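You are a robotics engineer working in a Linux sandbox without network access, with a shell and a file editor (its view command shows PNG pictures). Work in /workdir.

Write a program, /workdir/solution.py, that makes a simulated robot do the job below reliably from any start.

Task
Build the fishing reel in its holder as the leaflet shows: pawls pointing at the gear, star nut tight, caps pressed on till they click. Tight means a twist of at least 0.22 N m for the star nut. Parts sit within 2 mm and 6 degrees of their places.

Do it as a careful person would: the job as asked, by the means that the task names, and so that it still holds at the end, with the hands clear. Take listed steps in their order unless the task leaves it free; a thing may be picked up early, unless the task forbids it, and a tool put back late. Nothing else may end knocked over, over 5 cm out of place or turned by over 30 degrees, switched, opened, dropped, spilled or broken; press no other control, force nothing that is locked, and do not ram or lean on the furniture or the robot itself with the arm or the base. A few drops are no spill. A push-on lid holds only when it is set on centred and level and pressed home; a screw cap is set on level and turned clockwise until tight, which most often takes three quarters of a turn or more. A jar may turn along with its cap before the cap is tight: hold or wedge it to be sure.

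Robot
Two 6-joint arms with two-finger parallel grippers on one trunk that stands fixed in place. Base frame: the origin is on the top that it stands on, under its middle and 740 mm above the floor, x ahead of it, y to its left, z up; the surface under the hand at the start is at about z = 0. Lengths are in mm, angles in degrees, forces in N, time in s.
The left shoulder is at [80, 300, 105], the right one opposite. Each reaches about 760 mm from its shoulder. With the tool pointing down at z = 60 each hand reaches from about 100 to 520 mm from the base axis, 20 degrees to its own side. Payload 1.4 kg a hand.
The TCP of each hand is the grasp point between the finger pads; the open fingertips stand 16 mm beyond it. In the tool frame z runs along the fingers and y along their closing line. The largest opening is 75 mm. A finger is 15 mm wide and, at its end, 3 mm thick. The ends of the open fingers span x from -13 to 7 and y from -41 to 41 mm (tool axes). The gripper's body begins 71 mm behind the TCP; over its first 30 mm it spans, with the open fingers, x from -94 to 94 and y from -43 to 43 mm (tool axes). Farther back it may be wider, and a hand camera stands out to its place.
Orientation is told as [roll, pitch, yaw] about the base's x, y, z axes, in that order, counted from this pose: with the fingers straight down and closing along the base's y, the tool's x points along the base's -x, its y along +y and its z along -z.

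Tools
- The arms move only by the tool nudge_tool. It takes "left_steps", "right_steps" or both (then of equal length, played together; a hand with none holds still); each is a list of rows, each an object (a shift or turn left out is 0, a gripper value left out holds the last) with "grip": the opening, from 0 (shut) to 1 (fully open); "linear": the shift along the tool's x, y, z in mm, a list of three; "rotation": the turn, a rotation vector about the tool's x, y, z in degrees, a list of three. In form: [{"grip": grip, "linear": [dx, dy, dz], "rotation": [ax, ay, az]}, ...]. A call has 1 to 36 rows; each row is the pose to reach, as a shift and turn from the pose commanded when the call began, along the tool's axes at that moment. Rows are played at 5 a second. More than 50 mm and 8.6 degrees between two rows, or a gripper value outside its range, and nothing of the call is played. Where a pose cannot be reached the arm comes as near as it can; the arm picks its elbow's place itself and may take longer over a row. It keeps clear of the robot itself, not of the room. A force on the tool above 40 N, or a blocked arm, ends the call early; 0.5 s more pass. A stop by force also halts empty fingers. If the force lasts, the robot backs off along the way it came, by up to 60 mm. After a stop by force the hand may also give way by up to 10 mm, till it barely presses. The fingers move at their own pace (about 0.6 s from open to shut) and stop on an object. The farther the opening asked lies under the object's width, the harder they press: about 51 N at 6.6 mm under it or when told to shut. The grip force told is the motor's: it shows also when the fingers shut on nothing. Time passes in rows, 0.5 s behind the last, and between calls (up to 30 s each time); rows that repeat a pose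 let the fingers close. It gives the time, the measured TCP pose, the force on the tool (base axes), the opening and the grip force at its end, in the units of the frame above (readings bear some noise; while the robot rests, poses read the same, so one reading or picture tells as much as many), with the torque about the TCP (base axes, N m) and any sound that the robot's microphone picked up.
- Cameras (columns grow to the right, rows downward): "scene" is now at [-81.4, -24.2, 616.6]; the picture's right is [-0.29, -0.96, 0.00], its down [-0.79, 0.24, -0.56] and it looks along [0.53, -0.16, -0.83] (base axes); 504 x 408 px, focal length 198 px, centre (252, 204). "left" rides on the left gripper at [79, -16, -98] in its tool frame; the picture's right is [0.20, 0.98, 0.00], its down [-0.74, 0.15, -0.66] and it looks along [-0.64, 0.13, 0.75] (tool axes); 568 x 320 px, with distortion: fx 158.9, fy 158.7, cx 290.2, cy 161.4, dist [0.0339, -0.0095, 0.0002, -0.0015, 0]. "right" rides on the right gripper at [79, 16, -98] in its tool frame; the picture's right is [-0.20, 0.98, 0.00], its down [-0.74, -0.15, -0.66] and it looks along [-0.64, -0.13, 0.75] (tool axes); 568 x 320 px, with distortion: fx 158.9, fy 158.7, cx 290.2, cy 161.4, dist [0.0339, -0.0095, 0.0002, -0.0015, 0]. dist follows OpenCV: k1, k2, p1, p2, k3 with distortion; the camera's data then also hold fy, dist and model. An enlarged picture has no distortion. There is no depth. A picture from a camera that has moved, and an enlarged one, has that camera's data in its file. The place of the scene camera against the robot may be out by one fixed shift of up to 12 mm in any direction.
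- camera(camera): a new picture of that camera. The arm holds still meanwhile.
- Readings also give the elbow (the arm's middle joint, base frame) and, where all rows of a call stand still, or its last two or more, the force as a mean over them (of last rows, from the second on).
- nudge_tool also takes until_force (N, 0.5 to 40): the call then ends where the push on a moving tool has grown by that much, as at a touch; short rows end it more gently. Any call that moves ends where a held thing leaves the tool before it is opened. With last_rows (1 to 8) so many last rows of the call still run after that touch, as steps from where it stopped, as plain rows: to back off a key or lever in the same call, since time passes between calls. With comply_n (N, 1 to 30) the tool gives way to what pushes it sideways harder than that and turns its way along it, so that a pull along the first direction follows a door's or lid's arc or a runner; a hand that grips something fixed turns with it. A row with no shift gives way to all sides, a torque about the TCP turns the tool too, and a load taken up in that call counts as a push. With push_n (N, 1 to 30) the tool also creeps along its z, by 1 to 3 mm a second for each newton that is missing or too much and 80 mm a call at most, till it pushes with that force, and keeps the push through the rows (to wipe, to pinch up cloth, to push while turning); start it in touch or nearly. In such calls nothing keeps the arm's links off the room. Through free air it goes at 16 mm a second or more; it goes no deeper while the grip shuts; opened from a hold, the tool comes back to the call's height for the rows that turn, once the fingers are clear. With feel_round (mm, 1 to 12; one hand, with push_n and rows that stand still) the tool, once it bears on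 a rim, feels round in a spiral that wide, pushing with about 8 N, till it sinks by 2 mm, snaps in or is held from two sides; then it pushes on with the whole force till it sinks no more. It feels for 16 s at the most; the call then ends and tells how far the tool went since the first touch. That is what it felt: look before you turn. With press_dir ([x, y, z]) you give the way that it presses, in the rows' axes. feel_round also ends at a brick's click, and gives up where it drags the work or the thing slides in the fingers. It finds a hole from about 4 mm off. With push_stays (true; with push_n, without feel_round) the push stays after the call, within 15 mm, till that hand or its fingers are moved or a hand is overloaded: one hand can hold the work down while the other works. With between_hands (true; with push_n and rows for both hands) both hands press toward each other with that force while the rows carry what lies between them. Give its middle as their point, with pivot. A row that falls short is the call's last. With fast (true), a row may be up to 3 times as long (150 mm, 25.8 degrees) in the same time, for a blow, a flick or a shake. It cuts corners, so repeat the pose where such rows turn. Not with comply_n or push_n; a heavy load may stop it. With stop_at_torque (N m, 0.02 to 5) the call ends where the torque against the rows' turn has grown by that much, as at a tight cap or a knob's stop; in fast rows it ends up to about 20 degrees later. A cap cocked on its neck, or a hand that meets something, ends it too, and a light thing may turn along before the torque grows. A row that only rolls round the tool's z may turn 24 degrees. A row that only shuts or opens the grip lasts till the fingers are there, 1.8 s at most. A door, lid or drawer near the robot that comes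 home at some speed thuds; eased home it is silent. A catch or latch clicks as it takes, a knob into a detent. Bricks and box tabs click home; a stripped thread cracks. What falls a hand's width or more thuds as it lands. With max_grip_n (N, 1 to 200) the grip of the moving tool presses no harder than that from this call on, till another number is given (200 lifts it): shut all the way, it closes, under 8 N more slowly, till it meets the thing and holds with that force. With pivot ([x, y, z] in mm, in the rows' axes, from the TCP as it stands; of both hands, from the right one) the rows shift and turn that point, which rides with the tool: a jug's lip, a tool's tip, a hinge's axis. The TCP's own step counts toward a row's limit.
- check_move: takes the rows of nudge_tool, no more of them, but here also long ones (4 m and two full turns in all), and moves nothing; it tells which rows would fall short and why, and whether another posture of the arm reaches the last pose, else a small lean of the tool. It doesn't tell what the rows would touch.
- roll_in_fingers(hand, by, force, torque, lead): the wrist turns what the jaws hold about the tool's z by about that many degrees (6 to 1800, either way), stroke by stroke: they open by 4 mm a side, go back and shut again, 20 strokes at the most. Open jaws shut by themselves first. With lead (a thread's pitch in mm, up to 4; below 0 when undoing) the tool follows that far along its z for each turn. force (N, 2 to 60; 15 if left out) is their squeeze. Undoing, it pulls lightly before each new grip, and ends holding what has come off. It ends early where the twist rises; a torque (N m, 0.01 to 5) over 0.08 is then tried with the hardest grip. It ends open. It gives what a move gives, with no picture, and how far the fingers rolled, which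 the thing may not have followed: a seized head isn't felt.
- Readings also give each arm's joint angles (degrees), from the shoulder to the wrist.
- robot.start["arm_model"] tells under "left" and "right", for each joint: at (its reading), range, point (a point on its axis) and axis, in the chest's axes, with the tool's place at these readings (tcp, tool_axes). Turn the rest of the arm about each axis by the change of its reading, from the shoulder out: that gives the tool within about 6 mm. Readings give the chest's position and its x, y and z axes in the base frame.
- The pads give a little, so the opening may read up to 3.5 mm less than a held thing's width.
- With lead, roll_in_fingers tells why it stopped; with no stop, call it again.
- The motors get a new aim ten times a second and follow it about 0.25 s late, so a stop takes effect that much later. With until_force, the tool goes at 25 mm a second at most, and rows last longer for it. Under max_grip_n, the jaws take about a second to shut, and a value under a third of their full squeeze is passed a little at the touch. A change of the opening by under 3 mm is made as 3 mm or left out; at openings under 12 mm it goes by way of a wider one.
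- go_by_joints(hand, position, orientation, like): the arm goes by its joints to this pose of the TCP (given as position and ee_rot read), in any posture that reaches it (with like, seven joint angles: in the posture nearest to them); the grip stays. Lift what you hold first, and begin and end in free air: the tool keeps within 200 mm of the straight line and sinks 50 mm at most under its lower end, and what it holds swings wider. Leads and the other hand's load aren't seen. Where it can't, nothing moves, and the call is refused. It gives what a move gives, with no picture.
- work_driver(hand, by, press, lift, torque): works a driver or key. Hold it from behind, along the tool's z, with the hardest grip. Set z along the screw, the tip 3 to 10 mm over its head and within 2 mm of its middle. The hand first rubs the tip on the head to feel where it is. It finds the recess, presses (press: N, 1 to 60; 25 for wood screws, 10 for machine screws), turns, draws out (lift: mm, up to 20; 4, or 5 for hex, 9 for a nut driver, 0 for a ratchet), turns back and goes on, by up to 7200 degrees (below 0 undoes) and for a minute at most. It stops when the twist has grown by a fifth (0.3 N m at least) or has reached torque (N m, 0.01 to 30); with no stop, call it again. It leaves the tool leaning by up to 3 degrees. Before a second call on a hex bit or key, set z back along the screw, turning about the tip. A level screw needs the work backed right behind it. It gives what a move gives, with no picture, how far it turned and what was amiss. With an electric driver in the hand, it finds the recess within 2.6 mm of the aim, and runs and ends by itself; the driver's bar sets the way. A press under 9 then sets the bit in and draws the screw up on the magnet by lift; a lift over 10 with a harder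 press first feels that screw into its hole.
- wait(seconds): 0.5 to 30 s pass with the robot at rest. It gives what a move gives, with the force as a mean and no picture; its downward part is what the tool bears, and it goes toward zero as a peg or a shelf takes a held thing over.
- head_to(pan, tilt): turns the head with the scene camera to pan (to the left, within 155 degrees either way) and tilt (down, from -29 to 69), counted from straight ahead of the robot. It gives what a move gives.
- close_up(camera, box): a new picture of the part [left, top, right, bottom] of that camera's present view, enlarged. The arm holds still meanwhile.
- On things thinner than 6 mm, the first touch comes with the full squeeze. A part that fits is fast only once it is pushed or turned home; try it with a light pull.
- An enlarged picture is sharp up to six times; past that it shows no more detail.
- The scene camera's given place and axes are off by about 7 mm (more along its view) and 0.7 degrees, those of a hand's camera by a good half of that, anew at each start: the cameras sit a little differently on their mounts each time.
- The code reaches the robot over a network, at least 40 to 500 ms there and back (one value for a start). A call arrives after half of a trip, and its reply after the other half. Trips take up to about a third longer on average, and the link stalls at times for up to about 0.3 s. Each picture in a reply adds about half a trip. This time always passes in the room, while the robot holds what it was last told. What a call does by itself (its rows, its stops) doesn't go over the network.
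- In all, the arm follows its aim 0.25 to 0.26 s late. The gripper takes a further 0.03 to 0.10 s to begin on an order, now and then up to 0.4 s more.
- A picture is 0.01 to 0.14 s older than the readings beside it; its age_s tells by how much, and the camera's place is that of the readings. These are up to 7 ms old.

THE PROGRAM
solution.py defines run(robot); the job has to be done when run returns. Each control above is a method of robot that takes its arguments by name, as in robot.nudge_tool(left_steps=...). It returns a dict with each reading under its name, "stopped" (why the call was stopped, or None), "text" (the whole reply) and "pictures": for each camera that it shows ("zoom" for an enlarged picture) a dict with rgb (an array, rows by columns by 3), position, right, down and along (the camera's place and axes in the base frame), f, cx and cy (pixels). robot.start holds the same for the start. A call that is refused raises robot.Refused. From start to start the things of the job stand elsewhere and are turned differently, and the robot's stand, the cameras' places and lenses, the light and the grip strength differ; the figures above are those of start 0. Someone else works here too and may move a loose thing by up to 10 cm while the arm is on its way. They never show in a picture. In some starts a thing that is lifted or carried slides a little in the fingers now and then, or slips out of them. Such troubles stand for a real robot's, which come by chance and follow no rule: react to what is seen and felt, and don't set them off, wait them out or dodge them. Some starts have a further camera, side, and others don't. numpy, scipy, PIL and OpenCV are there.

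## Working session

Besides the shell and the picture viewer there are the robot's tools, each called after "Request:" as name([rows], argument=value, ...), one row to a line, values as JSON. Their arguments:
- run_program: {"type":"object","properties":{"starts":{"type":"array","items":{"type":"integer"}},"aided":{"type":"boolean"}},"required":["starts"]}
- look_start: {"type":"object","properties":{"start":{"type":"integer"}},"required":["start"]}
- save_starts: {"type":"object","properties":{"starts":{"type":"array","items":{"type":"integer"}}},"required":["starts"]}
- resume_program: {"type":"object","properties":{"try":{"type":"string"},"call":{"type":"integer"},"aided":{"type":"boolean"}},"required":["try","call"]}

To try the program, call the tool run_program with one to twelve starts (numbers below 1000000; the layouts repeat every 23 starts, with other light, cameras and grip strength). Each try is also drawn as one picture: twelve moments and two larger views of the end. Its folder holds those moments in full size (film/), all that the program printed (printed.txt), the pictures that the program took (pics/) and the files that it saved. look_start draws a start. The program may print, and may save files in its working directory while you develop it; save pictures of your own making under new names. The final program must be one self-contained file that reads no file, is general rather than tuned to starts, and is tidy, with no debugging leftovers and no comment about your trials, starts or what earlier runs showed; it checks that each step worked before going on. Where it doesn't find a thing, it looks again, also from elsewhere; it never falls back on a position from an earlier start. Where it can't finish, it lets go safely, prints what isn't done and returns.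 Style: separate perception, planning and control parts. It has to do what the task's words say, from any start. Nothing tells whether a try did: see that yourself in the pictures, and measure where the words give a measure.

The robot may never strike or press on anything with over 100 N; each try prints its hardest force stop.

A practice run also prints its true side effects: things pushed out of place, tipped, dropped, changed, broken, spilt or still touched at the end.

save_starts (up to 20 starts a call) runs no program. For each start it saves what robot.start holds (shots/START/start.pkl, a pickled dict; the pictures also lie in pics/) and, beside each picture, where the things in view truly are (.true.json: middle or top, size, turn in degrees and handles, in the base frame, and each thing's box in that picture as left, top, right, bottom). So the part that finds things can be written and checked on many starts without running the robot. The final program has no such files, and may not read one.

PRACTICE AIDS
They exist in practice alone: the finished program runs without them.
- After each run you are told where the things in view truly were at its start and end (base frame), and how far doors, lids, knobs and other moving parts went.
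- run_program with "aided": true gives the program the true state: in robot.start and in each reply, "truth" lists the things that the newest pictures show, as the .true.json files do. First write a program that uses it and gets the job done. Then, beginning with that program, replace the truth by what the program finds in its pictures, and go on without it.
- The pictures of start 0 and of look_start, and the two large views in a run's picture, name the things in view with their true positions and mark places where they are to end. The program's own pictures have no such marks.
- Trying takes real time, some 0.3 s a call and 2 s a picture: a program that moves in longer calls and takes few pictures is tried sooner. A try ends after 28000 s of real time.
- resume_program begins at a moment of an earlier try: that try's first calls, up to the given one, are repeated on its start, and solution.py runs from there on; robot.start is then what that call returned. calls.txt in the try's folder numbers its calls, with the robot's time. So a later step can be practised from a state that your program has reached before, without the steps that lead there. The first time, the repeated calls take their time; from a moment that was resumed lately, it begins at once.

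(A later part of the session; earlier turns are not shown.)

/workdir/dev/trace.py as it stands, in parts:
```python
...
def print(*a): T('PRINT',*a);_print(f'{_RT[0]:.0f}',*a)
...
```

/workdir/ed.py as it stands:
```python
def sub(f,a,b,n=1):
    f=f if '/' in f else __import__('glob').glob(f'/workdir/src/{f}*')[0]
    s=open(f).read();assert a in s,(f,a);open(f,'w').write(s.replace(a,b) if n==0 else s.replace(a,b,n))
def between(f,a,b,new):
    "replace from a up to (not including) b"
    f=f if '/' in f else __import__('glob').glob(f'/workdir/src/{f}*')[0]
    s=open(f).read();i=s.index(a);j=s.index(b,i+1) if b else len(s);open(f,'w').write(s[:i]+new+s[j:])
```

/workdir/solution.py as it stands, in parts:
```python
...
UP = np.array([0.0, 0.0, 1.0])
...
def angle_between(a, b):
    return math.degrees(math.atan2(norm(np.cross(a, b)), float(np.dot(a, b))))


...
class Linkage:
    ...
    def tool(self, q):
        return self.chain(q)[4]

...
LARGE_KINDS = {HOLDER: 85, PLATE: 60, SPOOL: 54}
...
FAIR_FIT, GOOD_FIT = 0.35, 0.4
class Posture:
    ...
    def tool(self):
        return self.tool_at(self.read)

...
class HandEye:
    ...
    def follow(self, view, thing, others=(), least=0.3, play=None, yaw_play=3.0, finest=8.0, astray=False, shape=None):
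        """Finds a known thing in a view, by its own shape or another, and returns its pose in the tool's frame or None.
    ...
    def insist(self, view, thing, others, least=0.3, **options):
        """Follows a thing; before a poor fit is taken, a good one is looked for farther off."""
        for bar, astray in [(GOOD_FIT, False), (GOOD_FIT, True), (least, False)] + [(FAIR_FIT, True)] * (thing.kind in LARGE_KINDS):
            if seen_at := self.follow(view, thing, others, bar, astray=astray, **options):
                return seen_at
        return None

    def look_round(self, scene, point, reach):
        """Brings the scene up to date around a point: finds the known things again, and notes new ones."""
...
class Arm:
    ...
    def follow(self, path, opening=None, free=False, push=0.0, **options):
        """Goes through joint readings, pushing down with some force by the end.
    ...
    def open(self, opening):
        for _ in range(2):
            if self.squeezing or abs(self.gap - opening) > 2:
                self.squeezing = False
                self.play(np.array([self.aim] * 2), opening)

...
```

```bash
cd /workdir && cat src/60_control.py src/42_scene.py
```

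```text
# ======================================================================================================
# Control: moving an arm
# ======================================================================================================

FULL_OPENING = 75.0
USUAL_TRAIL = np.array([0.2, 0.62, 0.38, 0.3, 0.43, 0.22])
MOST_SAG = np.array([0.15, 1.0, 1.0, 1.0, 0.4, 0.3])
JOINT_STIFFNESS = np.array([80.0, 80.0, 80.0, 10.0, 10.0, 10.0])


class Trouble(Exception):
    """A step went wrong, and has to be begun again."""


class Slip(Trouble):
    """The load has left the fingers."""


SETBACKS = (Trouble, ArithmeticError, ValueError, IndexError, cv2.error)  # a poor view may leave nothing to compute with


class Arm:
    """Moves one arm. Friction makes each joint trail its aim, so the aim is put ahead by what was seen of that."""

    def __init__(self, robot, side):
        self.robot, self.side = robot, side
        self.posture = Posture(side, robot.start)
        self.linkage = self.posture.linkage
        self.eye = HandEye(robot, self.posture)
        self.aim = self.posture.read.copy()
        self.trail = USUAL_TRAIL * [[-1], [1]]
        self.aim_known, self.squeezing = True, False
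        self.way_back, self.answers = [], {}
        self.push = 0.0
        self.clicks = 0
        self.reply = robot.start
        self.load = self.grasp = self.partner = None

    @property
    def tool(self):
        return self.posture.tool

    @property
    def gap(self):
        return self.posture.gap

    @property
    def parked(self):
        return bool(np.abs(self.posture.read - self.linkage.station(*PARKED)).max() < 6)

    def note(self, reply):
        self.reply = reply
        self.posture.note(reply)
        self.clicks += any(sound in reply["text"] for sound in ("click", "snap"))
        if self.load:
            self.load.pose = self.tool @ self.grasp.part

    def rows(self, aims, opening=None):
        """Joint aims as rows, with turns that go on steadily past half a turn."""
        back, turn, rows = self.linkage.tool(self.aim).inverse(), np.zeros(3), []
        for step in (back @ self.linkage.tool(aim) for aim in aims):
            short = rotation_vector(step.R)
            turn = short if norm(short - turn) < 180 else short - 360 * unit(short)
            rows.append({"linear": step.p.tolist(), "rotation": turn.tolist()})
        if opening is not None:
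            rows[0]["grip"] = float(np.clip(opening / FULL_OPENING, 0, 1))
        return {self.side + "_steps": rows}

    def verdict(self, stations):
        """What the robot says of a way through some joint readings, with the fingers as they stand; nothing moves."""
        aims = [self.aim] + [joints + self.trail.mean(0) for joints in stations]
        aims = np.concatenate([np.linspace(a, b, 1 + 35 // len(stations))[1:] for a, b in zip(aims, aims[1:])] + [aims[-1:]])
        try:
            return self.robot.check_move(**self.rows(aims))["text"]
        except self.robot.Refused:
            return ""

    def may_pass(self, stations):
        return not stations or "would meet" not in self.verdict(stations)

    def may_reach(self, joints):
        """Whether the robot lets the arm stand like this, once the other arm is parked."""
        key = (*np.round(joints / 2), round(self.gap / 5), self.partner.parked)
        if key not in self.answers:
            text = self.verdict([joints])
            self.answers[key] = "no clear posture" not in text or "other arm" in text and not self.partner.parked
        return self.answers[key]

    def play(self, aims, opening=None, **options):
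        """Plays rows of joint aims; tells whether all were played."""
        aims = np.clip(aims, LOWEST_JOINTS + 0.3, HIGHEST_JOINTS - 0.3)
        aims[:, 2] = np.maximum(aims[:, 2], FOREARM_BEND + 1)
        for batch in np.split(aims, range(36, len(aims), 36)):
            try:
                self.note(self.robot.nudge_tool(**self.rows(batch, opening), **options))
            except self.robot.Refused as refusal:
                raise Trouble(f"a move was refused: {refusal}") from None
            passed, self.aim = [self.aim, *batch], batch[-1]
            refused = re.search(r"as far as the arm can: row (\d+)", self.reply["text"])
            stopped = refused or self.reply["stopped"]
            if self.reply["stopped"]:
                self.lose_aim()
                self.partner.lose_aim()
            elif refused:
                self.posture.shun(passed[int(refused[1])])
                self.lose_aim()
                self.find_aim(passed[max(int(refused[1]) - 2, 0)])
            if self.load and (self.gap < self.grasp.hold.width - 6 or "left the tool" in self.reply["text"]):
                raise Slip(f"the {self.load.kind.name} slipped out of the fingers")
            if stopped:
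                return False
        return True

    def follow(self, path, opening=None, free=False, push=0.0, **options):
        """Goes through joint readings, pushing down with some force by the end.

        After a slow move through free air, it notes how far each joint trails.
        """
        self.find_aim()
        middle, half = self.trail.mean(0), (self.trail[1] - self.trail[0]) / 2
        lead, last, aims = np.clip((self.ahead - middle) / half, -1, 1), self.posture.read, []
        for joints, force in zip(path, np.linspace(self.push, push, len(path) + 1)[1:]):
            lead, last = np.clip(lead + (joints - last) / 0.06, -1, 1), joints
            aims.append(joints + middle + lead * half + self.bend(joints, force))
        self.push = push
        done = self.play(self.in_steps(aims + aims[-1:]), opening, **options)
        if done and free and not push:
            surprise = np.clip(self.ahead - middle - lead * half, -0.3, 0.3) * (np.abs(lead) > 0.99)
            middle = np.clip(middle + 0.25 * surprise, -MOST_SAG, MOST_SAG)
            half = np.clip(half + 0.2 * surprise * lead, 0.4 * USUAL_TRAIL, 2.5 * USUAL_TRAIL)
            self.trail = middle + half * [[-1], [1]]
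        return done

    @property
    def ahead(self):
        """How far the aim is ahead of the joints, apart from what the load and the push need."""
        return self.aim - self.posture.read - self.bend(self.posture.read, self.push)

    def bend(self, joints, push):
        """How far the aim has to be ahead of the joints for the hand to bear its load and push down with a force."""
        force = (self.load.kind.weight if self.load else 0.0) - push
        levers = np.degrees(self.linkage.twist(joints, self.linkage.tool(joints)((0, 0, 12)))[2]) / 1000
        return np.degrees(levers * force / JOINT_STIFFNESS)

    def in_steps(self, aims):
        """Puts in rows where two aims lie too far apart."""
        rows = [self.aim]
        for aim in aims:
            for count in itertools.count(2):
                between = np.linspace(rows[-1], aim, count)
                poses = [self.linkage.tool(joints) for joints in between]
                if all(norm(a.p - b.p) < 46 and a.turn_to(b) < 8 for a, b in zip(poses, poses[1:])):
                    break
            rows += list(between[1:])
        return np.array(rows[1:])

    def travel(self, stations, pace=40.0):
        """Goes by the joints from station to station, slowing down at each."""
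        path = [self.posture.read]
        for last, station in zip(path + stations, stations):
            poses = [self.linkage.tool(joints) for joints in np.linspace(last, station, 7)]
            rows = sum(max(norm(a.p - b.p) / pace, a.turn_to(b) / 7.0) for a, b in zip(poses, poses[1:]))
            if rows > 0.02:
                share = np.linspace(0, 1, 2 + math.ceil(1.25 * rows))[1:]
                share = share - np.sin(2 * math.pi * share) / (8 * math.pi)
                path += [last + part * (station - last) for part in share]
        done = self.follow(path[1:] or path)
        misses = np.abs(path - self.posture.read).max(1)
        self.way_back = path[misses.argmin()::-1]
        if done and misses[-1] > 6:
            self.lose_aim()
        if not done or misses[-1] > 6:
            self.posture.shun(self.posture.read, path[-1])
            raise Trouble("the arm was stopped on its way")

    def slide(self, tool, pace=8.0, opening=None, free=True, push=0.0):
        """Takes the tool straight to a pose, by so many mm a row."""
        start = self.tool
        count = max(1, math.ceil(max(norm(tool.p - start.p) / pace, start.turn_to(tool) / 5)))
        shares_of_way = list(np.linspace(0, 1, count + 1)[1:-1]) + [1 - 0.3 / count] * (count > 1) + [1.0]
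        return self.follow([self.posture.nearest_joints(start.toward(tool, share))[0] for share in shares_of_way],
                           opening, free and pace <= 10, push)

    def swing(self, tool, about, angle, push=0.0, **options):
        """Turns the tool from a pose about an upright axis."""
        angles = np.linspace(0, angle, 1 + math.ceil(abs(angle) / 7.5))[1:]
        path = [self.posture.nearest_joints(tool.turned(rot_z(a), about))[0] for a in angles]
        return not path or self.follow(path, push=push, **options)

    @property
    def twist(self):
        """The torque against a clockwise turn."""
        return float(self.reply[self.side + "_ft_torque"][2])

    def settle(self, tool, point=(0, 0, FINGERTIP), within=0.45, tries=4):
        """Goes to a pose again and again, till a point of the tool lies right above or at its place; tells if it got near."""
        for attempt in range(tries + 2):
            miss = tool(point) - self.tool(point)
            near = norm(miss[:2]) < within + 2.5
            if near and (attempt >= tries or norm(miss[:2]) < within and abs(miss[2]) < max(within, 1.2)
                         and self.tool.turn_to(tool) < max(within, 0.8)):
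                return True
            if attempt == tries:
                self.lose_aim()
            self.slide(tool)
        return norm(flat(tool(point) - self.tool(point))) < within + 2.5

    def lower(self, tool, step=9.0):
        """Sinks to a pose by short steps; tells whether nothing held the hand or its load up."""
        for _ in range(30):
            height = max(self.tool.p[2] - tool.p[2] - step, 0.0)
            self.slide(tool.raised(height), 5.0, free=False)
            if self.tool.p[2] - tool.p[2] - height > (3.5 if height == 0 else 0.6 * step):
                return False
            if height == 0:
                return True
        return False

    def touch_down(self, tool, beyond=8.0):
        """Sinks through a pose till the hand or its load is held up; tells whether it was."""
        for depth in np.arange(2.5, beyond + 0.1, 2.0):
            if not self.slide(tool.raised(-depth), 4.0, free=False):
                break
            if self.tool.p[2] - (tool.p[2] - depth) > 1.7:
                return True
        return False

    def press(self, tool, firmest, beyond=3.0):
        """Goes down the line through a pose, pushing the harder the less it sinks, till it sinks no more or there is a click."""
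        push, clicks = 0.0, self.clicks
        for _ in range(40):
            before = self.tool.p[2]
            if not self.slide(tool.raised(before - 6 - tool.p[2]), 3.0, free=False, push=push) or self.clicks > clicks:
                return
            sunk, off = before - self.tool.p[2], self.tool.p - tool.p
            if sunk < 0.4 and push >= firmest or off[2] < -beyond or norm(off[:2]) > 7:
                return
            push = min(push + max(5 - sunk, 0.0), firmest)

    def relax(self):
        """Aims the joints at where they are."""
        self.push = 0.0
        self.play(self.in_steps(list(np.linspace(self.aim, self.posture.read + self.trail.mean(0), 3)[1:])))

    def open(self, opening):
        for _ in range(2):
            if self.squeezing or abs(self.gap - opening) > 2:
                self.squeezing = False
                self.play(np.array([self.aim] * 2), opening)

    def close(self, hold):
        """Shuts the fingers for a hold, and gives them time if they are slow; tells whether they stop at its width."""
        self.squeezing = True
        self.play(np.array([self.aim] * 3), 0.0, max_grip_n=hold.force)
        for _ in range(3):
            if self.gap > hold.width + 0.8:
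                self.note(self.robot.wait(seconds=0.7))
        return -4.5 < self.gap - hold.width < 0.8

    def lose_aim(self):
        self.aim, self.aim_known, self.push = self.posture.read.copy(), False, 0.0

    def find_aim(self, joints=None):
        """After a stop the aim is not known exactly; an absolute move to where the hand is, or near by, sets it anew."""
        if not self.aim_known:
            joints = self.aim if joints is None else joints
            aim = self.linkage.tool(joints)
            axes = aim.R @ TOOL_DOWN
            angles = [bearing_of((axes[2, 2], axes[2, 1])), -math.degrees(math.asin(axes[2, 0])), bearing_of(axes[:, 0])]
            with contextlib.suppress(self.robot.Refused):
                self.note(self.robot.go_by_joints(hand=self.side, position=aim.p.tolist(), orientation=angles,
                                                  like=list(self.reply[self.side + "_joint angles"])))
                self.aim, self.aim_known = joints, True

# ======================================================================================================
# Perception: what is known of the table
# ======================================================================================================

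LOOSE, HELD, FITTED, STANDING = "loose", "held", "fitted", "standing"
CELL = 10.0
CELLS = np.dstack(np.meshgrid(np.arange(-400, 1150, CELL), np.arange(-1150, 1150, CELL), [0.0]))
CLUTTER_HEIGHT = 115.0
SURE = 0.4


class Thing:
    """A thing with its pose, how far off that may be, whether it may have been turned, and how well each kind suits it."""

    def __init__(self, kind, pose, merits=None, unsure=5.0):
        self.kind, self.pose, self.merits, self.unsure = kind, pose, merits or {kind.upright: 1.0}, unsure
        self.turned = True
        self.state = STANDING if kind in (LEAFLET, HOLDER, REST) else LOOSE

    @property
    def merit(self):
        return self.merits[self.kind.upright]

    @property
    def placed(self):
        return self.kind.shape, self.pose

    @property
    def middle(self):
        return self.pose.p + self.pose.axis * min(self.kind.shape.height / 2, 20.0)

    def doubt(self):
        self.merits[self.kind.upright] = min(self.merit, SURE - 0.05)


class Scene:
    """The things on the table, specks that weren't recognised, and the cells that show bare table or something unknown.

    Parts of a kind that was lost from sight may have fallen over.
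    """

    def __init__(self):
        self.things, self.specks, self.lost = [], [], set()
        self.bare = np.zeros(CELLS.shape[:2], bool)
        self.foreign = np.zeros(CELLS.shape[:2], bool)
        self.searched = np.zeros(CELLS.shape[:2], bool)
        self.on_table = np.zeros(CELLS.shape[:2], bool)
        self.clutter = np.zeros((0, 3))

    @property
    def small_kinds(self):
        return SMALL_KINDS + tuple(kind for kind in FALLEN_KINDS if kind.upright in self.lost) + (REST,) * (WASHER in self.lost)

    @property
    def resting_washers(self):
        return [washer for washer in self.loose(WASHER) if washer.pose.p[2] > REST_TOP / 2]

    def all_of(self, kind, state=None):
        found = [thing for thing in self.things if thing.kind.upright is kind.upright and state in (None, thing.state)]
        return sorted(found, key=lambda thing: -thing.merit)

    def one(self, kind, state=None):
        return next(iter(self.all_of(kind, state)), None)

    def loose(self, kind):
        return [thing for thing in self.all_of(kind) if thing.state in (LOOSE, STANDING)]

    def might_be(self, kind):
        """The small loose things that may have been taken for something else than a kind, the likeliest first."""
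        found = [thing for thing in self.things if thing.state == LOOSE and thing.kind not in LARGE_KINDS
                 and (thing.merit < 0.5 or thing.merits.get(kind, 0.0) > 0.5 * thing.merit)]
        return sorted(found, key=lambda thing: thing.merit - thing.merits.get(kind, 0.0))

    def near(self, point, reach, but=()):
        return [thing for thing in self.things if thing.state != HELD and thing not in but
                and norm(flat(thing.pose.p - point)) < reach + thing.kind.shape.radius]

    def neighbours(self, thing):
        """The shapes, with their poses, that may hide a part of a thing."""
        return [other.placed for other in self.near(thing.pose.p, 100, [thing]) if other.kind is not LEAFLET]

    def take_in(self, sighting, unsure, trusted):
        """Notes a sighting. A trusted one replaces what was thought to be there; else the better one stays."""
        kind, place = sighting.kind, sighting.pose.p
        thing = Thing(kind, Pose(flat(place) + sighting.height * UP, rot_z(sighting.pose.yaw)), sighting.merits, unsure)

        def is_rival(other):
            if other.kind is kind and kind in (LEAFLET, *LARGE_KINDS):
                return True
            if other.kind in (LEAFLET, HOLDER) or {kind, other.kind} == {REST, WASHER} and other not in self.resting_washers:
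                return False
            return ((other.kind in LARGE_KINDS) == (kind in LARGE_KINDS) and kind is not LEAFLET
                    and norm(flat(other.pose.p - place)) < 0.7 * (other.kind.shape.radius + kind.shape.radius) + unsure)

        rivals = [other for other in self.things if other.state in (LOOSE, STANDING) and is_rival(other)]
        if trusted:
            thing.merits[kind.upright] = max([thing.merit] + [other.merit for other in rivals if other.kind is kind])
        found = [thing]
        if kind is REST_WITH_WASHER:
            found = [Thing(part, thing.pose.raised(z), {part: thing.merit}, unsure) for part, z in ((REST, 0), (WASHER, REST_TOP))]
        if trusted or all(other.merit < thing.merit for other in rivals):
            self.things = [other for other in self.things if other not in rivals] + found
        return found[-1]

    def drop_absent(self, finder, but=()):
        """Forgets loose things whose place a view shows as bare table."""
        for thing in [thing for thing in self.things if (thing.state == LOOSE or thing.kind is REST) and thing not in but]:
            ring = thing.pose.raised(min(thing.kind.shape.height, 16.0))(0.7 * thing.kind.shape.radius * round_directions(12))
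            points = np.concatenate([ring, thing.pose(thing.kind.shape.corners[::7])])
            if np.mean(finder.from_above(points) == TABLE) > 0.95:
                self.things.remove(thing)

    def survey(self, view):
        """Takes in a view of the scene camera."""
        finder = Finder(set_on_feet(view))
        finder.colours[other_green(view, finder.colours == TABLE)] = GREEN
        finder.explain(FEET, Pose(), 4)
        self.drop_absent(finder)
        colours = finder.from_above(CELLS)
        self.bare |= colours == TABLE
        self.map_table()
        sighting = finder.leaflet(CELLS[::2, ::2][self.by_table(CELLS[::2, ::2]) & (colours != TABLE)[::2, ::2]])
        if sighting and sighting.merit > SURE:
            self.take_in(sighting, 4.0, sighting.merit > 0.75)
        for kind in (LEAFLET, *LARGE_KINDS):
            known = self.one(kind)
            if kind is not LEAFLET and (not known or known.state == LOOSE or known.state == STANDING and known.merit < 0.6):
                sighting = finder.large(kind, (300, 0), 750, self.by_table)
                if sighting and sighting.merit > 0.25:
                    self.take_in(sighting, 4.0, False)
            if self.one(kind):
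                finder.explain(*self.one(kind).placed, 6)
        for thing in self.things:
            if thing.state == FITTED:
                finder.explain(*thing.placed, 6)
        for sighting in finder.small(self.small_kinds, within_reach):
            self.take_in(sighting, 4.0, False)
        self.searched |= ndimage.binary_erosion(colours == TABLE, np.ones((3, 3)))
        self.foreign |= (colours != UNSEEN) & (finder.view.sample(finder.explained, finder.view.project(CELLS)) == 0)
        self.map_clutter()
        self.note_specks(finder, 0.2)

    def note_specks(self, finder, hidden):
        """Notes where a view shows something small on the table that wasn't recognised."""
        for speck in (finder.view.on_plane(middle, 4) for middle, _ in finder.blobs(hidden)):
            if within_reach(speck) and (self.on_table & ~self.unknown)[cell_of(speck)] and self.off_things(speck[None])[0] > 6:
                self.specks.append(speck)

    def off_things(self, points):
        """How far some points are from all known things."""
        shapes = [(FEET, Pose())] + [thing.placed for thing in self.things if thing.state != HELD]
        gaps = [shape.distances(pose.inverse()(points.reshape(-1, 3))) for shape, pose in shapes]
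        return np.min(gaps, 0).reshape(points.shape[:-1])

    def least_searched(self, likeliest):
        """The place with the most table around it where a part may have been missed, rather near some point; or None."""
        open_cells = self.on_table & ~self.searched & within_reach(CELLS) & (self.off_things(CELLS) > 15)
        weights = np.where(self.unknown, 0.05, 1.0) * open_cells
        density = cv2.GaussianBlur(weights, (0, 0), 60 / CELL) * open_cells
        ranks = density * (density > 0.002) * np.exp(-np.linalg.norm(CELLS - likeliest, axis=2) / 100)
        return CELLS.reshape(-1, 3)[ranks.argmax()] if ranks.any() else None

    def map_table(self):
        """The table spans the large bare areas that were seen."""
        labels, _ = ndimage.label(ndimage.binary_opening(self.bare, iterations=2))
        table, areas = np.zeros(self.bare.shape, np.uint8), np.bincount(labels.ravel(), labels.ravel() > 0)
        main = (areas > 0.1 * areas.max())[labels]
        if main.any():
            cv2.fillConvexPoly(table, cv2.convexHull(np.argwhere(main)[:, ::-1].astype(np.int32)), 1)
        self.on_table = ndimage.binary_erosion(table, iterations=2)

    def by_table(self, points):
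        """Which points are within reach, and on the table or next to what was seen of it."""
        return within_reach(points) & ndimage.binary_dilation(self.on_table, iterations=20)[cell_of(points)]

    def map_clutter(self):
        """Unknown things count as boxes that stand on the cells where no table was seen, also where they may hide its rim."""
        self.map_table()
        beyond = ndimage.binary_dilation(self.on_table, iterations=27) & (CELLS[..., 0] > 160)
        unknown = self.foreign & ~self.bare & (self.on_table | beyond) & within_reach(CELLS) & (self.off_things(CELLS) > 25)
        self.unknown = unknown = ndimage.binary_opening(unknown, np.ones((4, 4)))
        self.things = [thing for thing in self.things if thing.merit > 0.5 or thing.state != LOOSE or thing.kind in LARGE_KINDS
                       or ndimage.binary_erosion(~unknown & self.on_table, iterations=1)[cell_of(thing.pose.p)]]
        rim = CELLS[ndimage.binary_dilation(unknown, iterations=2) & ~ndimage.binary_dilation(unknown)]
        self.clutter = np.concatenate([CELLS[ndimage.binary_dilation(unknown)] + CLUTTER_HEIGHT * UP]
                                      + [rim + z * UP for z in np.linspace(5, CLUTTER_HEIGHT, 8)])


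def cell_of(points):
    index = np.round((np.asarray(points)[..., :2] - CELLS[0, 0, :2]) / CELL).astype(int)
    index = np.clip(index, 0, np.array(CELLS.shape[1::-1]) - 1)
    return index[..., 1], index[..., 0]


def within_reach(point):
    x, y = point[..., 0], point[..., 1]
    return (np.hypot(x - 60, np.abs(y) - 300) < 880) & (x > 0.6 * np.abs(y) - 400)
```

```bash
cd /workdir && python3 - <<'E'
from ed import *
between('45','    def insist(self','    def look_round(self','''    def insist(self, view, thing, others, least=0.3, **options):
        """Follows a thing. Before a poor fit is taken, a good one is looked for farther off, unless a small thing is seen edge on."""
        large = thing.kind in LARGE_KINDS
        plain = large or angle_between(self.posture.tool(self.mount.p) - thing.middle, UP) < 78
        for bar, astray, allowed in ((GOOD_FIT, False, True), (GOOD_FIT, True, plain), (least, False, True), (FAIR_FIT, True, large)):
            if allowed and (seen_at := self.follow(view, thing, others, bar, astray=astray, **options)):
                return seen_at
        return None

''')
E
./mk.sh && python3 - <<'E'
import ast,re,collections
s=open('/workdir/solution.py').read()
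t=ast.parse(s)
names=collections.Counter(re.findall(r'[A-Za-z_]\w*',s))
for n in ast.walk(t):
    if isinstance(n,(ast.FunctionDef,ast.ClassDef)) and names[n.name]<2 and not n.name.startswith('__'): print('unused def',n.name)
    if isinstance(n,ast.Name) and isinstance(n.ctx,ast.Store) and names[n.id]<2: print('unused name',n.id)
    if isinstance(n,ast.Attribute) and isinstance(n.ctx,ast.Store) and names[n.attr]<2: print('unused attr',n.attr)
for f in ast.walk(t):
    if isinstance(f,ast.FunctionDef):
        loads={n.id for n in ast.walk(f) if isinstance(n,ast.Name) and isinstance(n.ctx,ast.Load)}
        for n in ast.walk(f):
            if isinstance(n,ast.Name) and isinstance(n.ctx,ast.Store) and n.id not in loads and n.id!='_': print(f.name,'local',n.id)
        for a in f.args.args:
            if a.arg not in loads and a.arg!='self': print(f.name,'arg',a.arg)
L=s.split('\n'); print(len(L), collections.Counter(min(len(l)//10*10,150) for l in L if len(l)>=120))
E
cat mk.sh mk_all.sh; wc -l dev/trace.py
```

```text
3322 solution.py
unused def run
edges arg eye
cloud arg spacing
edges arg eye
hides arg rays
cloud arg spacing
cloud arg spacing
3323 Counter({120: 88, 130: 12, 140: 1})
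#!/bin/bash
# mk.sh [exp files...] : build solution.py from src + extras
cd /workdir; cat src/*.py "$@" > solution.py; python3 -c "compile(open('solution.py').read(),'s','exec')"; wc -l solution.py
#!/bin/bash
export OMP_NUM_THREADS=1 OPENBLAS_NUM_THREADS=1
echo "$@" | tr ' ' '\n' | xargs -P2 -n1 python3 mock.py > v/mock_all.txt 2>&1
149 dev/trace.py
```

```bash
cd /workdir && cat src/40_finding.py
```

```text
# ======================================================================================================
# Perception: finding the things on the table
# ======================================================================================================

TABLE, BLUE, RED, WARM, DARK, PLAIN, GREEN, UNSEEN = range(8)
TABLE_GREEN = np.array([102.0, 128.0, 96.0], np.float32)
PAINTS = {name: np.array([0, *weights, 0, 0], np.float32) for name, weights in {
    "blue": (1, 0, 0, 0.3, 0.3), "red": (0, 1, 0.2, 0.3, 0.3), "brass": (0, 0.3, 1, 0.7, 0.7),
    "steel": (0.2, 0, 0.7, 0.9, 1), "sealed": (1, 0, 0.7, 0.9, 1), "black": (0.2, 0, 0.2, 1, 0.8),
    "ivory": (0, 0, 1, 0.3, 0.9), "wood": (0, 0.4, 1, 0.3, 0.3), "paper": (0.3, 0.8, 0.8, 0.7, 1)}.items()}
ON_TABLE = Doubt(spread((30, 30, 2), (0.3, 0.3, 20)))


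def hues(view):
    """A view's colours without their cast, and how far each pixel's hue lies along and across that of the table."""
    smooth = cv2.GaussianBlur(view.rgb.astype(np.float32), (0, 0), 1.0) + 6
    coarse = smooth[::4, ::4]
    ground = view.on_plane(np.dstack(np.meshgrid(*(np.arange(0, n, 4) for n in view.size))), 0)
    green = (coarse[..., 1] > np.maximum(1.06 * coarse[..., 0], 1.03 * coarse[..., 2])) & (coarse[..., 1] > 35)
    green &= view.filled[::4, ::4] & (np.hypot(ground[..., 0] - 250, ground[..., 1]) < 700)
    if green.sum() > 50:
        smooth *= TABLE_GREEN / np.median(coarse[green], 0)
    usual = np.log(TABLE_GREEN[[0, 2]] / TABLE_GREEN[1])
    hue = np.log(smooth[..., ::2] / smooth[..., 1:2]) / (usual @ usual)
    return smooth, hue @ usual, hue @ np.array([usual[1], -usual[0]])


def other_green(view, green):
    """Of the green pixels of a view, the wide areas whose green isn't that of the table."""
    _, along, across = hues(view)
    brighter = cv2.blur(((along - 2.5 * across - 1.95) * green).astype(np.float32), (21, 21)) > 0.001
    return green & (cv2.morphologyEx(brighter.astype(np.uint8), cv2.MORPH_OPEN, np.ones((41, 41), np.uint8)) > 0)


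def sort_colours(view):
    """Tells for each pixel whether it shows the green table, and if not, roughly which colour it has."""
    smooth, along, across = hues(view)
    red, green, blue = cv2.split(smooth)
    washed_out = green > 1.5 * cv2.blur(green, (41, 41))
    table = (along > np.where(washed_out, 0.9, 0.38)) & (along < 2.5) & (np.abs(across) < 0.3 + 0.15 * along)
    tests = [~view.filled, table, (blue > 1.25 * red) & (blue > 1.05 * green),
             (red > 1.25 * green) & (red - green > 2.5 * (green - blue)) & (red > 45),
             smooth.max(2) < 58, (red > 1.3 * blue) & (red > 0.9 * green)]
    return np.select(tests, [UNSEEN, TABLE, BLUE, RED, DARK, WARM], PLAIN).astype(np.uint8)


def painted_share(view, kind, pose):
    """How well the colours fit that a view shows where a thing would be."""
    part = view.around(pose(kind.shape.corners), 50, 2.0)
    colours = sort_colours(part)[silhouette(part, kind.shape, pose) > 0]
    colours = colours[(colours != TABLE) & (colours != UNSEEN)]
    return float(PAINTS[kind.paint][colours].mean()) if len(colours) else 0.0


def silhouette(view, shape, pose, margin=0.0, gap=0.0, mask=None):
    """The pixels that a shape covers, with a margin in pixels and a gap in mm around it."""
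    mask = np.zeros(view.filled.shape, np.uint8) if mask is None else mask
    for piece in shape.pieces:
        points = pose(piece)
        points = points[(points - view.pose.p) @ view.pose.axis > 10]
        if len(points) > 2:
            hull = cv2.convexHull(np.round(np.clip(view.project(points), -20000, 20000)).astype(np.int32))
            cv2.fillConvexPoly(mask, hull, 1)
            border = margin + gap * view.f / max(norm(points.mean(0) - view.pose.p), 80.0)
            if border:
                cv2.polylines(mask, [hull], True, 1, 2 * math.ceil(border))
    return mask


def set_on_feet(view):
    """Corrects the place of a scene camera by the robot's own feet in its picture."""
    coarse, fine = (view.around(FEET.corners, 70, finest) for finest in (0.6, 1.5))
    doubt = Doubt(spread(12, 0.8), about=view.pose.p)
    tries = slide_search(coarse, FEET, [Pose()], 70, slack=1.5)
    fits = [refine([coarse], FEET, pose, Pose(), doubt, widths=(4, 2, 1.2)) for pose in tries]
    if fits:
        fit = refine([fine], FEET, max(fits, key=lambda fit: fit.score).pose, Pose(), doubt, widths=(2, 1.2))
        if fit.score > 0.4 and fit.count > 40:
            return view.seen_from(fit.pose.inverse() @ view.pose)
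    return view


def best_turn(view, shape, pose, others):
    """The turn about its own axis that lays a shape's marks on the most edges."""
    def suits(turn):
        turned = pose @ Pose(R=rot_z(turn))
        _, pixels, normals, weights = view.outline(shape.marks, turned, 4.0, [(shape, turned), *others])
        if len(pixels) < 6:
            return 0.0
        return weights @ match_edges(*view.edge_peaks(pixels, normals, 4), 0 * weights, 1.8)[1] / (weights.sum() + 10)
    return max(np.arange(-90, 90, 2.5), key=lambda turn: suits(turn) + 0.03 * (turn == 0))


def covered(view, shape, pose, patch):
    """Which pixels of a patch a shape covers."""
    part = view.around(pose(shape.corners), 2)
    inside = patch + part.centre - view.centre
    return part.contains(inside) & (part.sample(silhouette(part, shape, pose, 1.5), inside) > 0)


def locate(view, shape, poses, reach, doubt, others=(), expected=None, finest=3.0, any_turn=False, in_plane=True):
    """The best fit of a shape near some poses: first on a coarse copy of the view, then on finer ones."""
    corners = np.concatenate([pose(shape.corners) for pose in poses[::1 + len(poses) // 6]])
    scale = min(1.6, 50 / shape.radius) * (2 if reach < 8 or not in_plane and shape.radius > 30 else 1)
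    coarse, fine = (view.around(corners, reach + 4, k) for k in (scale, min(finest, 45 * finest / shape.radius)))
    keep = 12 if not in_plane else 3 if len(poses) > 1 or expected is not None else 1
    tries = slide_search(coarse, shape, poses, reach, others, keep, 1.0 if shape.radius < 30 else 2.0, in_plane)
    fits = [refine([coarse], shape, pose, expected or pose, doubt, others, (2.5, 1.5, 1.0), 3.0) for pose in tries]
    if not fits:
        return Fit(poses[0], 0.0, 0.0)
    best = max(fits, key=lambda fit: fit.score * math.sqrt(fit.count)).pose
    turn = Pose(R=rot_z(best_turn(coarse, shape, best, others) if any_turn and shape.marks else 0))
    best, expected = best @ turn, (expected or best) @ turn
    if fine.f > 3 * coarse.f:
        best = refine([fine.shrunk(math.sqrt(coarse.f / fine.f))], shape, best, expected, doubt, others, (2.5, 1.5), 3.0).pose
    return refine([fine], shape, best, expected, doubt, others, (2.0, 1.4, 1.0), 3.0)


def place_upright(view, kind, point, reach, others=(), yaws=None):
    yaws = kind.yaws(min(20.0, 800 / kind.shape.radius)) if yaws is None else yaws
    return locate(view, kind.shape, [Pose(point, rot_z(yaw)) for yaw in yaws], reach, ON_TABLE, others, any_turn=True)


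def place_over(view, kind, patch, point, others, finest=3.0):
    """Fits a kind near a point so that it covers a patch of pixels: how well that is borne out, and the fit."""
    shape, poses = kind.shape, []
    for yaw in kind.yaws(10):
        pose = Pose(point, rot_z(yaw))
        middle = pose(shape.cloud.mean(0))
        poses.append(pose.shifted(view.on_plane(patch.mean(0), middle[2]) - middle))
    poses.sort(key=lambda pose: -covered(view, shape, pose, patch).mean())
    searches = [([pose], 5) for pose in poses[:12]] + [(poses, 5 + shape.radius)]
    fits = [locate(view, shape, *search, ON_TABLE, others, finest=finest) for search in searches]
    ranks = [fit.score * fit.count ** 0.25 * covered(view, shape, fit.pose, patch).mean() for fit in fits]
    return max(ranks), fits[np.argmax(ranks)]


def best_lie(view, thing, others):
    """Of all the ways that a part may stand or lie, the kind and the fit that a close view bears out best."""
    finder = Finder(view)
    near = silhouette(view, *thing.placed, gap=6.0) > 0
    patch = np.argwhere(near & (PAINTS[thing.kind.paint][finder.colours] > 0.6))[:, ::-1]
    if len(patch) < 12:
        return thing.kind, Fit(thing.pose, 0.0, 0.0)
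    fits = {kind: place_over(view, kind, patch, thing.pose.p, others, 6.0) for kind in lies_of(thing.kind)}
    kind = max(fits, key=lambda kind: fits[kind][0])
    return kind, fits[kind][1]


def find_on_top(view, kind, shelf, others):
    """Looks for a part on top of a large thing, clear of some others; returns the best sighting or None."""
    height = shelf.pose.p[2] + SHELVES[shelf.kind]

    def off_shelf(points):
        return shelf.kind.shape.distances(shelf.pose.inverse()(points))

    def rests(shape, pose):
        return (off_shelf(pose.p[None])[0] < 1 and hidden_share(shape, pose.raised(0.5), pose.p + 2000 * UP, others) < 0.15
                and hidden_share(shape, pose.raised(0.5), view.pose.p, others) < 0.5
                and all(norm(place.p - pose.p) > 5 for _, place in others))

    spots = shelf.pose([(x, y, SHELVES[shelf.kind]) for x, y in itertools.product(range(-75, 90, 30), repeat=2)])
    spots = spots[(off_shelf(spots) < 15) & view.contains(view.project(spots))]
    fits = [(lie, place_upright(view, lie, spot, 22, others)) for lie in lies_of(kind) for spot in spots]
    found = [Sighting({lie: (fit.score * painted_share(view, lie, fit.pose), fit.pose)}, height) for lie, fit in fits
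             if fit.score > 0.3 and fit.count > 25 and rests(lie.shape, fit.pose.raised(height - fit.pose.p[2]))]
    return max(found, key=lambda sighting: sighting.merit, default=None)


def right_way_round(view, kind, pose, others):
    """A thing's pose, or another one if the thing suits the view clearly better when it is turned."""
    kept, turned = (place_upright(view, kind, pose.p, 25, others, yaws) for yaws in ([pose.yaw], None))
    better = turned.score > kept.score + 0.04 and abs(wrap(turned.pose.yaw - pose.yaw)) > 8
    return Pose(flat(turned.pose.p), rot_z(turned.pose.yaw)) if better else pose


class Sighting:
    """Something seen on a surface at some height: for each kind that it might be, how well that suits (0 to 1) and a pose."""

    def __init__(self, guesses, height=0.0):
        ranked, self.height = sorted(guesses, key=lambda kind: guesses[kind][0]), height
        self.kind, self.merits = ranked[-1], {kind.upright: guesses[kind][0] for kind in ranked}
        self.merit, self.pose = guesses[self.kind]


class Finder:
    """Explains a view thing by thing, the large ones first."""

    def __init__(self, view):
        self.view, self.colours = view, sort_colours(view)
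        self.explained = np.zeros(view.filled.shape, np.uint8)
        self.known = []
        for shape, pose in view.blockers:
            self.colours[silhouette(view, shape, pose, 0.012 * view.f) > 0] = UNSEEN

    def explain(self, shape, pose, gap=2.0):
        silhouette(self.view, shape, pose, 1.5, gap, self.explained)
        self.known.append((shape, pose))

    def from_above(self, grid):
        """The colours that points show."""
        pixels = self.view.project(grid)
        return np.where(self.view.contains(pixels) & ((grid - self.view.pose.p) @ self.view.pose.axis > 1),
                        self.view.sample(self.colours, pixels), UNSEEN)

    def paint_share(self, kind, pose):
        colours = self.colours[(silhouette(self.view, kind.shape, pose) > 0) & (self.explained == 0)]
        colours = colours[(colours != TABLE) & (colours != UNSEEN)]
        return float(PAINTS[kind.paint][colours].mean()) if len(colours) else 0.0

    def judge(self, kind, fit):
        """How well a fit suits, by its edges, its colours and how much of it is seen."""
        top = fit.pose.raised(min(kind.shape.height, 16.0))(0.6 * kind.shape.radius * round_directions(12))
        seen = np.mean(self.from_above(top) != UNSEEN)
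        return Sighting({kind: (fit.score * self.paint_share(kind, fit.pose) * min(1.0, 0.3 + seen), fit.pose)})

    def leaflet(self, places):
        """Looks at some places for a leaning board with table around it."""
        def rows(across):
            return np.array([(x, -97 + share * (97 + LEAFLET_TOP), 265 * share) for x in across for share in shares(4)[:, 0]])

        def share(near, yaw, points, paint):
            colours = self.from_above(near[:, None] + points @ rot_z(-yaw))
            return paint[colours].sum(1) / (0.8 * np.sum(colours != UNSEEN, 1) + 0.2 * len(points))

        across, bare, paper = np.linspace(-195, 195, 7), np.arange(UNSEEN + 1) == TABLE, PAINTS["paper"]
        front, under, behind = (np.array([(x, y, 0) for x in across]) for y in (-112, 70, 112))
        beside = np.concatenate([rows((-230, 230)), rows((-230, 230)) * [1, 1, 0]])
        guesses, found = [], []
        for yaw in range(-170, 0, 5):
            around = np.maximum(share(places, yaw, front, bare), share(places, yaw, behind, bare))
            near, around = places[around > 0.25], around[around > 0.25]
            merits = (share(near, yaw, rows(across), paper) - 0.7 * share(near, yaw, beside, paper)
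                      + 0.3 * around - share(near, yaw, under, bare))
            guesses += [(merits[k], near[k], yaw) for k in np.argsort(merits)[-20:]]
        while guesses and len(found) < 6 and not any(sighting.merit > 0.8 for sighting in found):
            merit, place, yaw = max(guesses, key=lambda guess: guess[0])
            guesses = [guess for guess in guesses if norm(guess[1] - place) > 35 or abs(guess[2] - yaw) > 6]
            fit = place_upright(self.view, LEAFLET, place, 35, yaws=yaw + np.arange(-6, 7, 2))
            found.append(Sighting({LEAFLET: (fit.score * min(merit + 0.3, 1.0), fit.pose)}))
        return max(found, key=lambda sighting: sighting.merit, default=None)

    def large(self, kind, middle, reach, wanted):
        """Looks for a large thing at places that are wanted, by its colour and then by its outline."""
        radius = LARGE_KINDS[kind]
        steps = np.arange(-reach - 2 * radius, reach + 2 * radius, 4.0)
        grid = np.dstack(np.meshgrid(middle[0] + steps, middle[1] + steps, [min(kind.shape.height, 16.0)]))
        colours = self.from_above(grid)
        paint = np.where(self.view.sample(self.explained, self.view.project(grid)), 0, PAINTS[kind.paint][colours])
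        inner, outer = (cv2.GaussianBlur(paint, (0, 0), k * radius / 4) for k in (0.45, 1.1))
        merit = (inner - 0.6 * outer) * (cv2.GaussianBlur((colours == TABLE).astype(np.float32), (0, 0), radius / 4) > 0.15)
        tops = np.argwhere((merit == ndimage.maximum_filter(merit, int(radius / 4))) & (merit > 0.18) & wanted(grid))
        tops = sorted(tops, key=lambda top: -merit[top[0], top[1]])[:4]
        fits = [place_upright(self.view, kind, flat(grid[row, column]), 0.6 * radius, self.known) for row, column in tops]
        return max((self.judge(kind, fit) for fit in fits), key=lambda found: found.merit, default=None)

    def blobs(self, hidden=0.2):
        """Unexplained patches of a small part's size, with table around them and at most some share of that hidden.

        Returns the middle and the pixels of each.
        """
        foreign = (self.colours != TABLE) & (self.colours != UNSEEN) & (self.explained == 0)
        foreign = cv2.morphologyEx(foreign.astype(np.uint8), cv2.MORPH_CLOSE, np.ones((3, 3), np.uint8))
        _, labels, boxes, middles = cv2.connectedComponentsWithStats(foreign)
        found = []
        for label in 1 + np.flatnonzero(boxes[1:, 4] > 12):
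            left, top, width, height, area = boxes[label]
            point = self.view.on_plane(middles[label], 8)
            scale = self.view.scale(point)
            if not 30 < area / scale ** 2 < 4500 or max(width, height) > 130 * scale or norm(point) > 1100:
                continue
            circle = middles[label] + (0.6 * max(width, height) + 3 * scale) * round_directions(24)[:, :2]
            around = self.view.sample(self.colours, circle)
            if np.mean(around == TABLE) > 0.3 and np.mean(around == UNSEEN) < hidden:
                pixels = np.argwhere(labels[top:top + height, left:left + width] == label)[:, ::-1] + [left, top]
                found.append((middles[label], pixels))
        return sorted(found, key=lambda blob: -len(blob[1]))

    def identify(self, pixels, kinds):
        """Tries each kind on a patch."""
        guesses = {}
        for kind in kinds:
            paint = float(PAINTS[kind.paint][self.view.sample(self.colours, pixels)].mean())
            point = self.view.on_plane(pixels.mean(0), 0.75 * kind.shape.height)
            scale = self.view.scale(point)
            span = np.ptp(pixels, axis=0).max() / scale
            if paint < 0.35 or span < 0.7 * kind.shape.radius:
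                continue
            others = [(shape, pose) for shape, pose in self.known if norm(pose.p - point) < shape.radius + 2 * shape.height]
            if kind is kind.upright:
                fit = place_upright(self.view, kind, flat(point), 6 + 0.3 * span, others)
            else:
                fit = place_over(self.view, kind, pixels, flat(point), others)[1]
            inside = covered(self.view, kind.shape, fit.pose, pixels)
            if inside.any() and fit.count > 8:
                paint = float(PAINTS[kind.paint][self.view.sample(self.colours, pixels[inside])].mean())
                guesses[kind] = (fit.score * paint * inside.mean() ** 0.5, fit.pose)
        return Sighting(guesses) if guesses else None

    def small(self, kinds, wanted=lambda point: True):
        """All small things at places that are wanted."""
        found, tried = [], set()
        for _ in range(2):
            for middle, pixels in self.blobs():
                pixels = pixels[self.view.sample(self.explained, pixels) == 0]
                mark = (len(pixels), *np.round(middle))
                if mark not in tried and len(pixels) > 12 and wanted(self.view.on_plane(middle, 8)):
                    tried.add(mark)
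                    sighting = self.identify(pixels, kinds)
                    if sighting and sighting.merit > 0.3:
                        found.append(sighting)
                        self.explain(sighting.kind.shape, sighting.pose)
        return found
```

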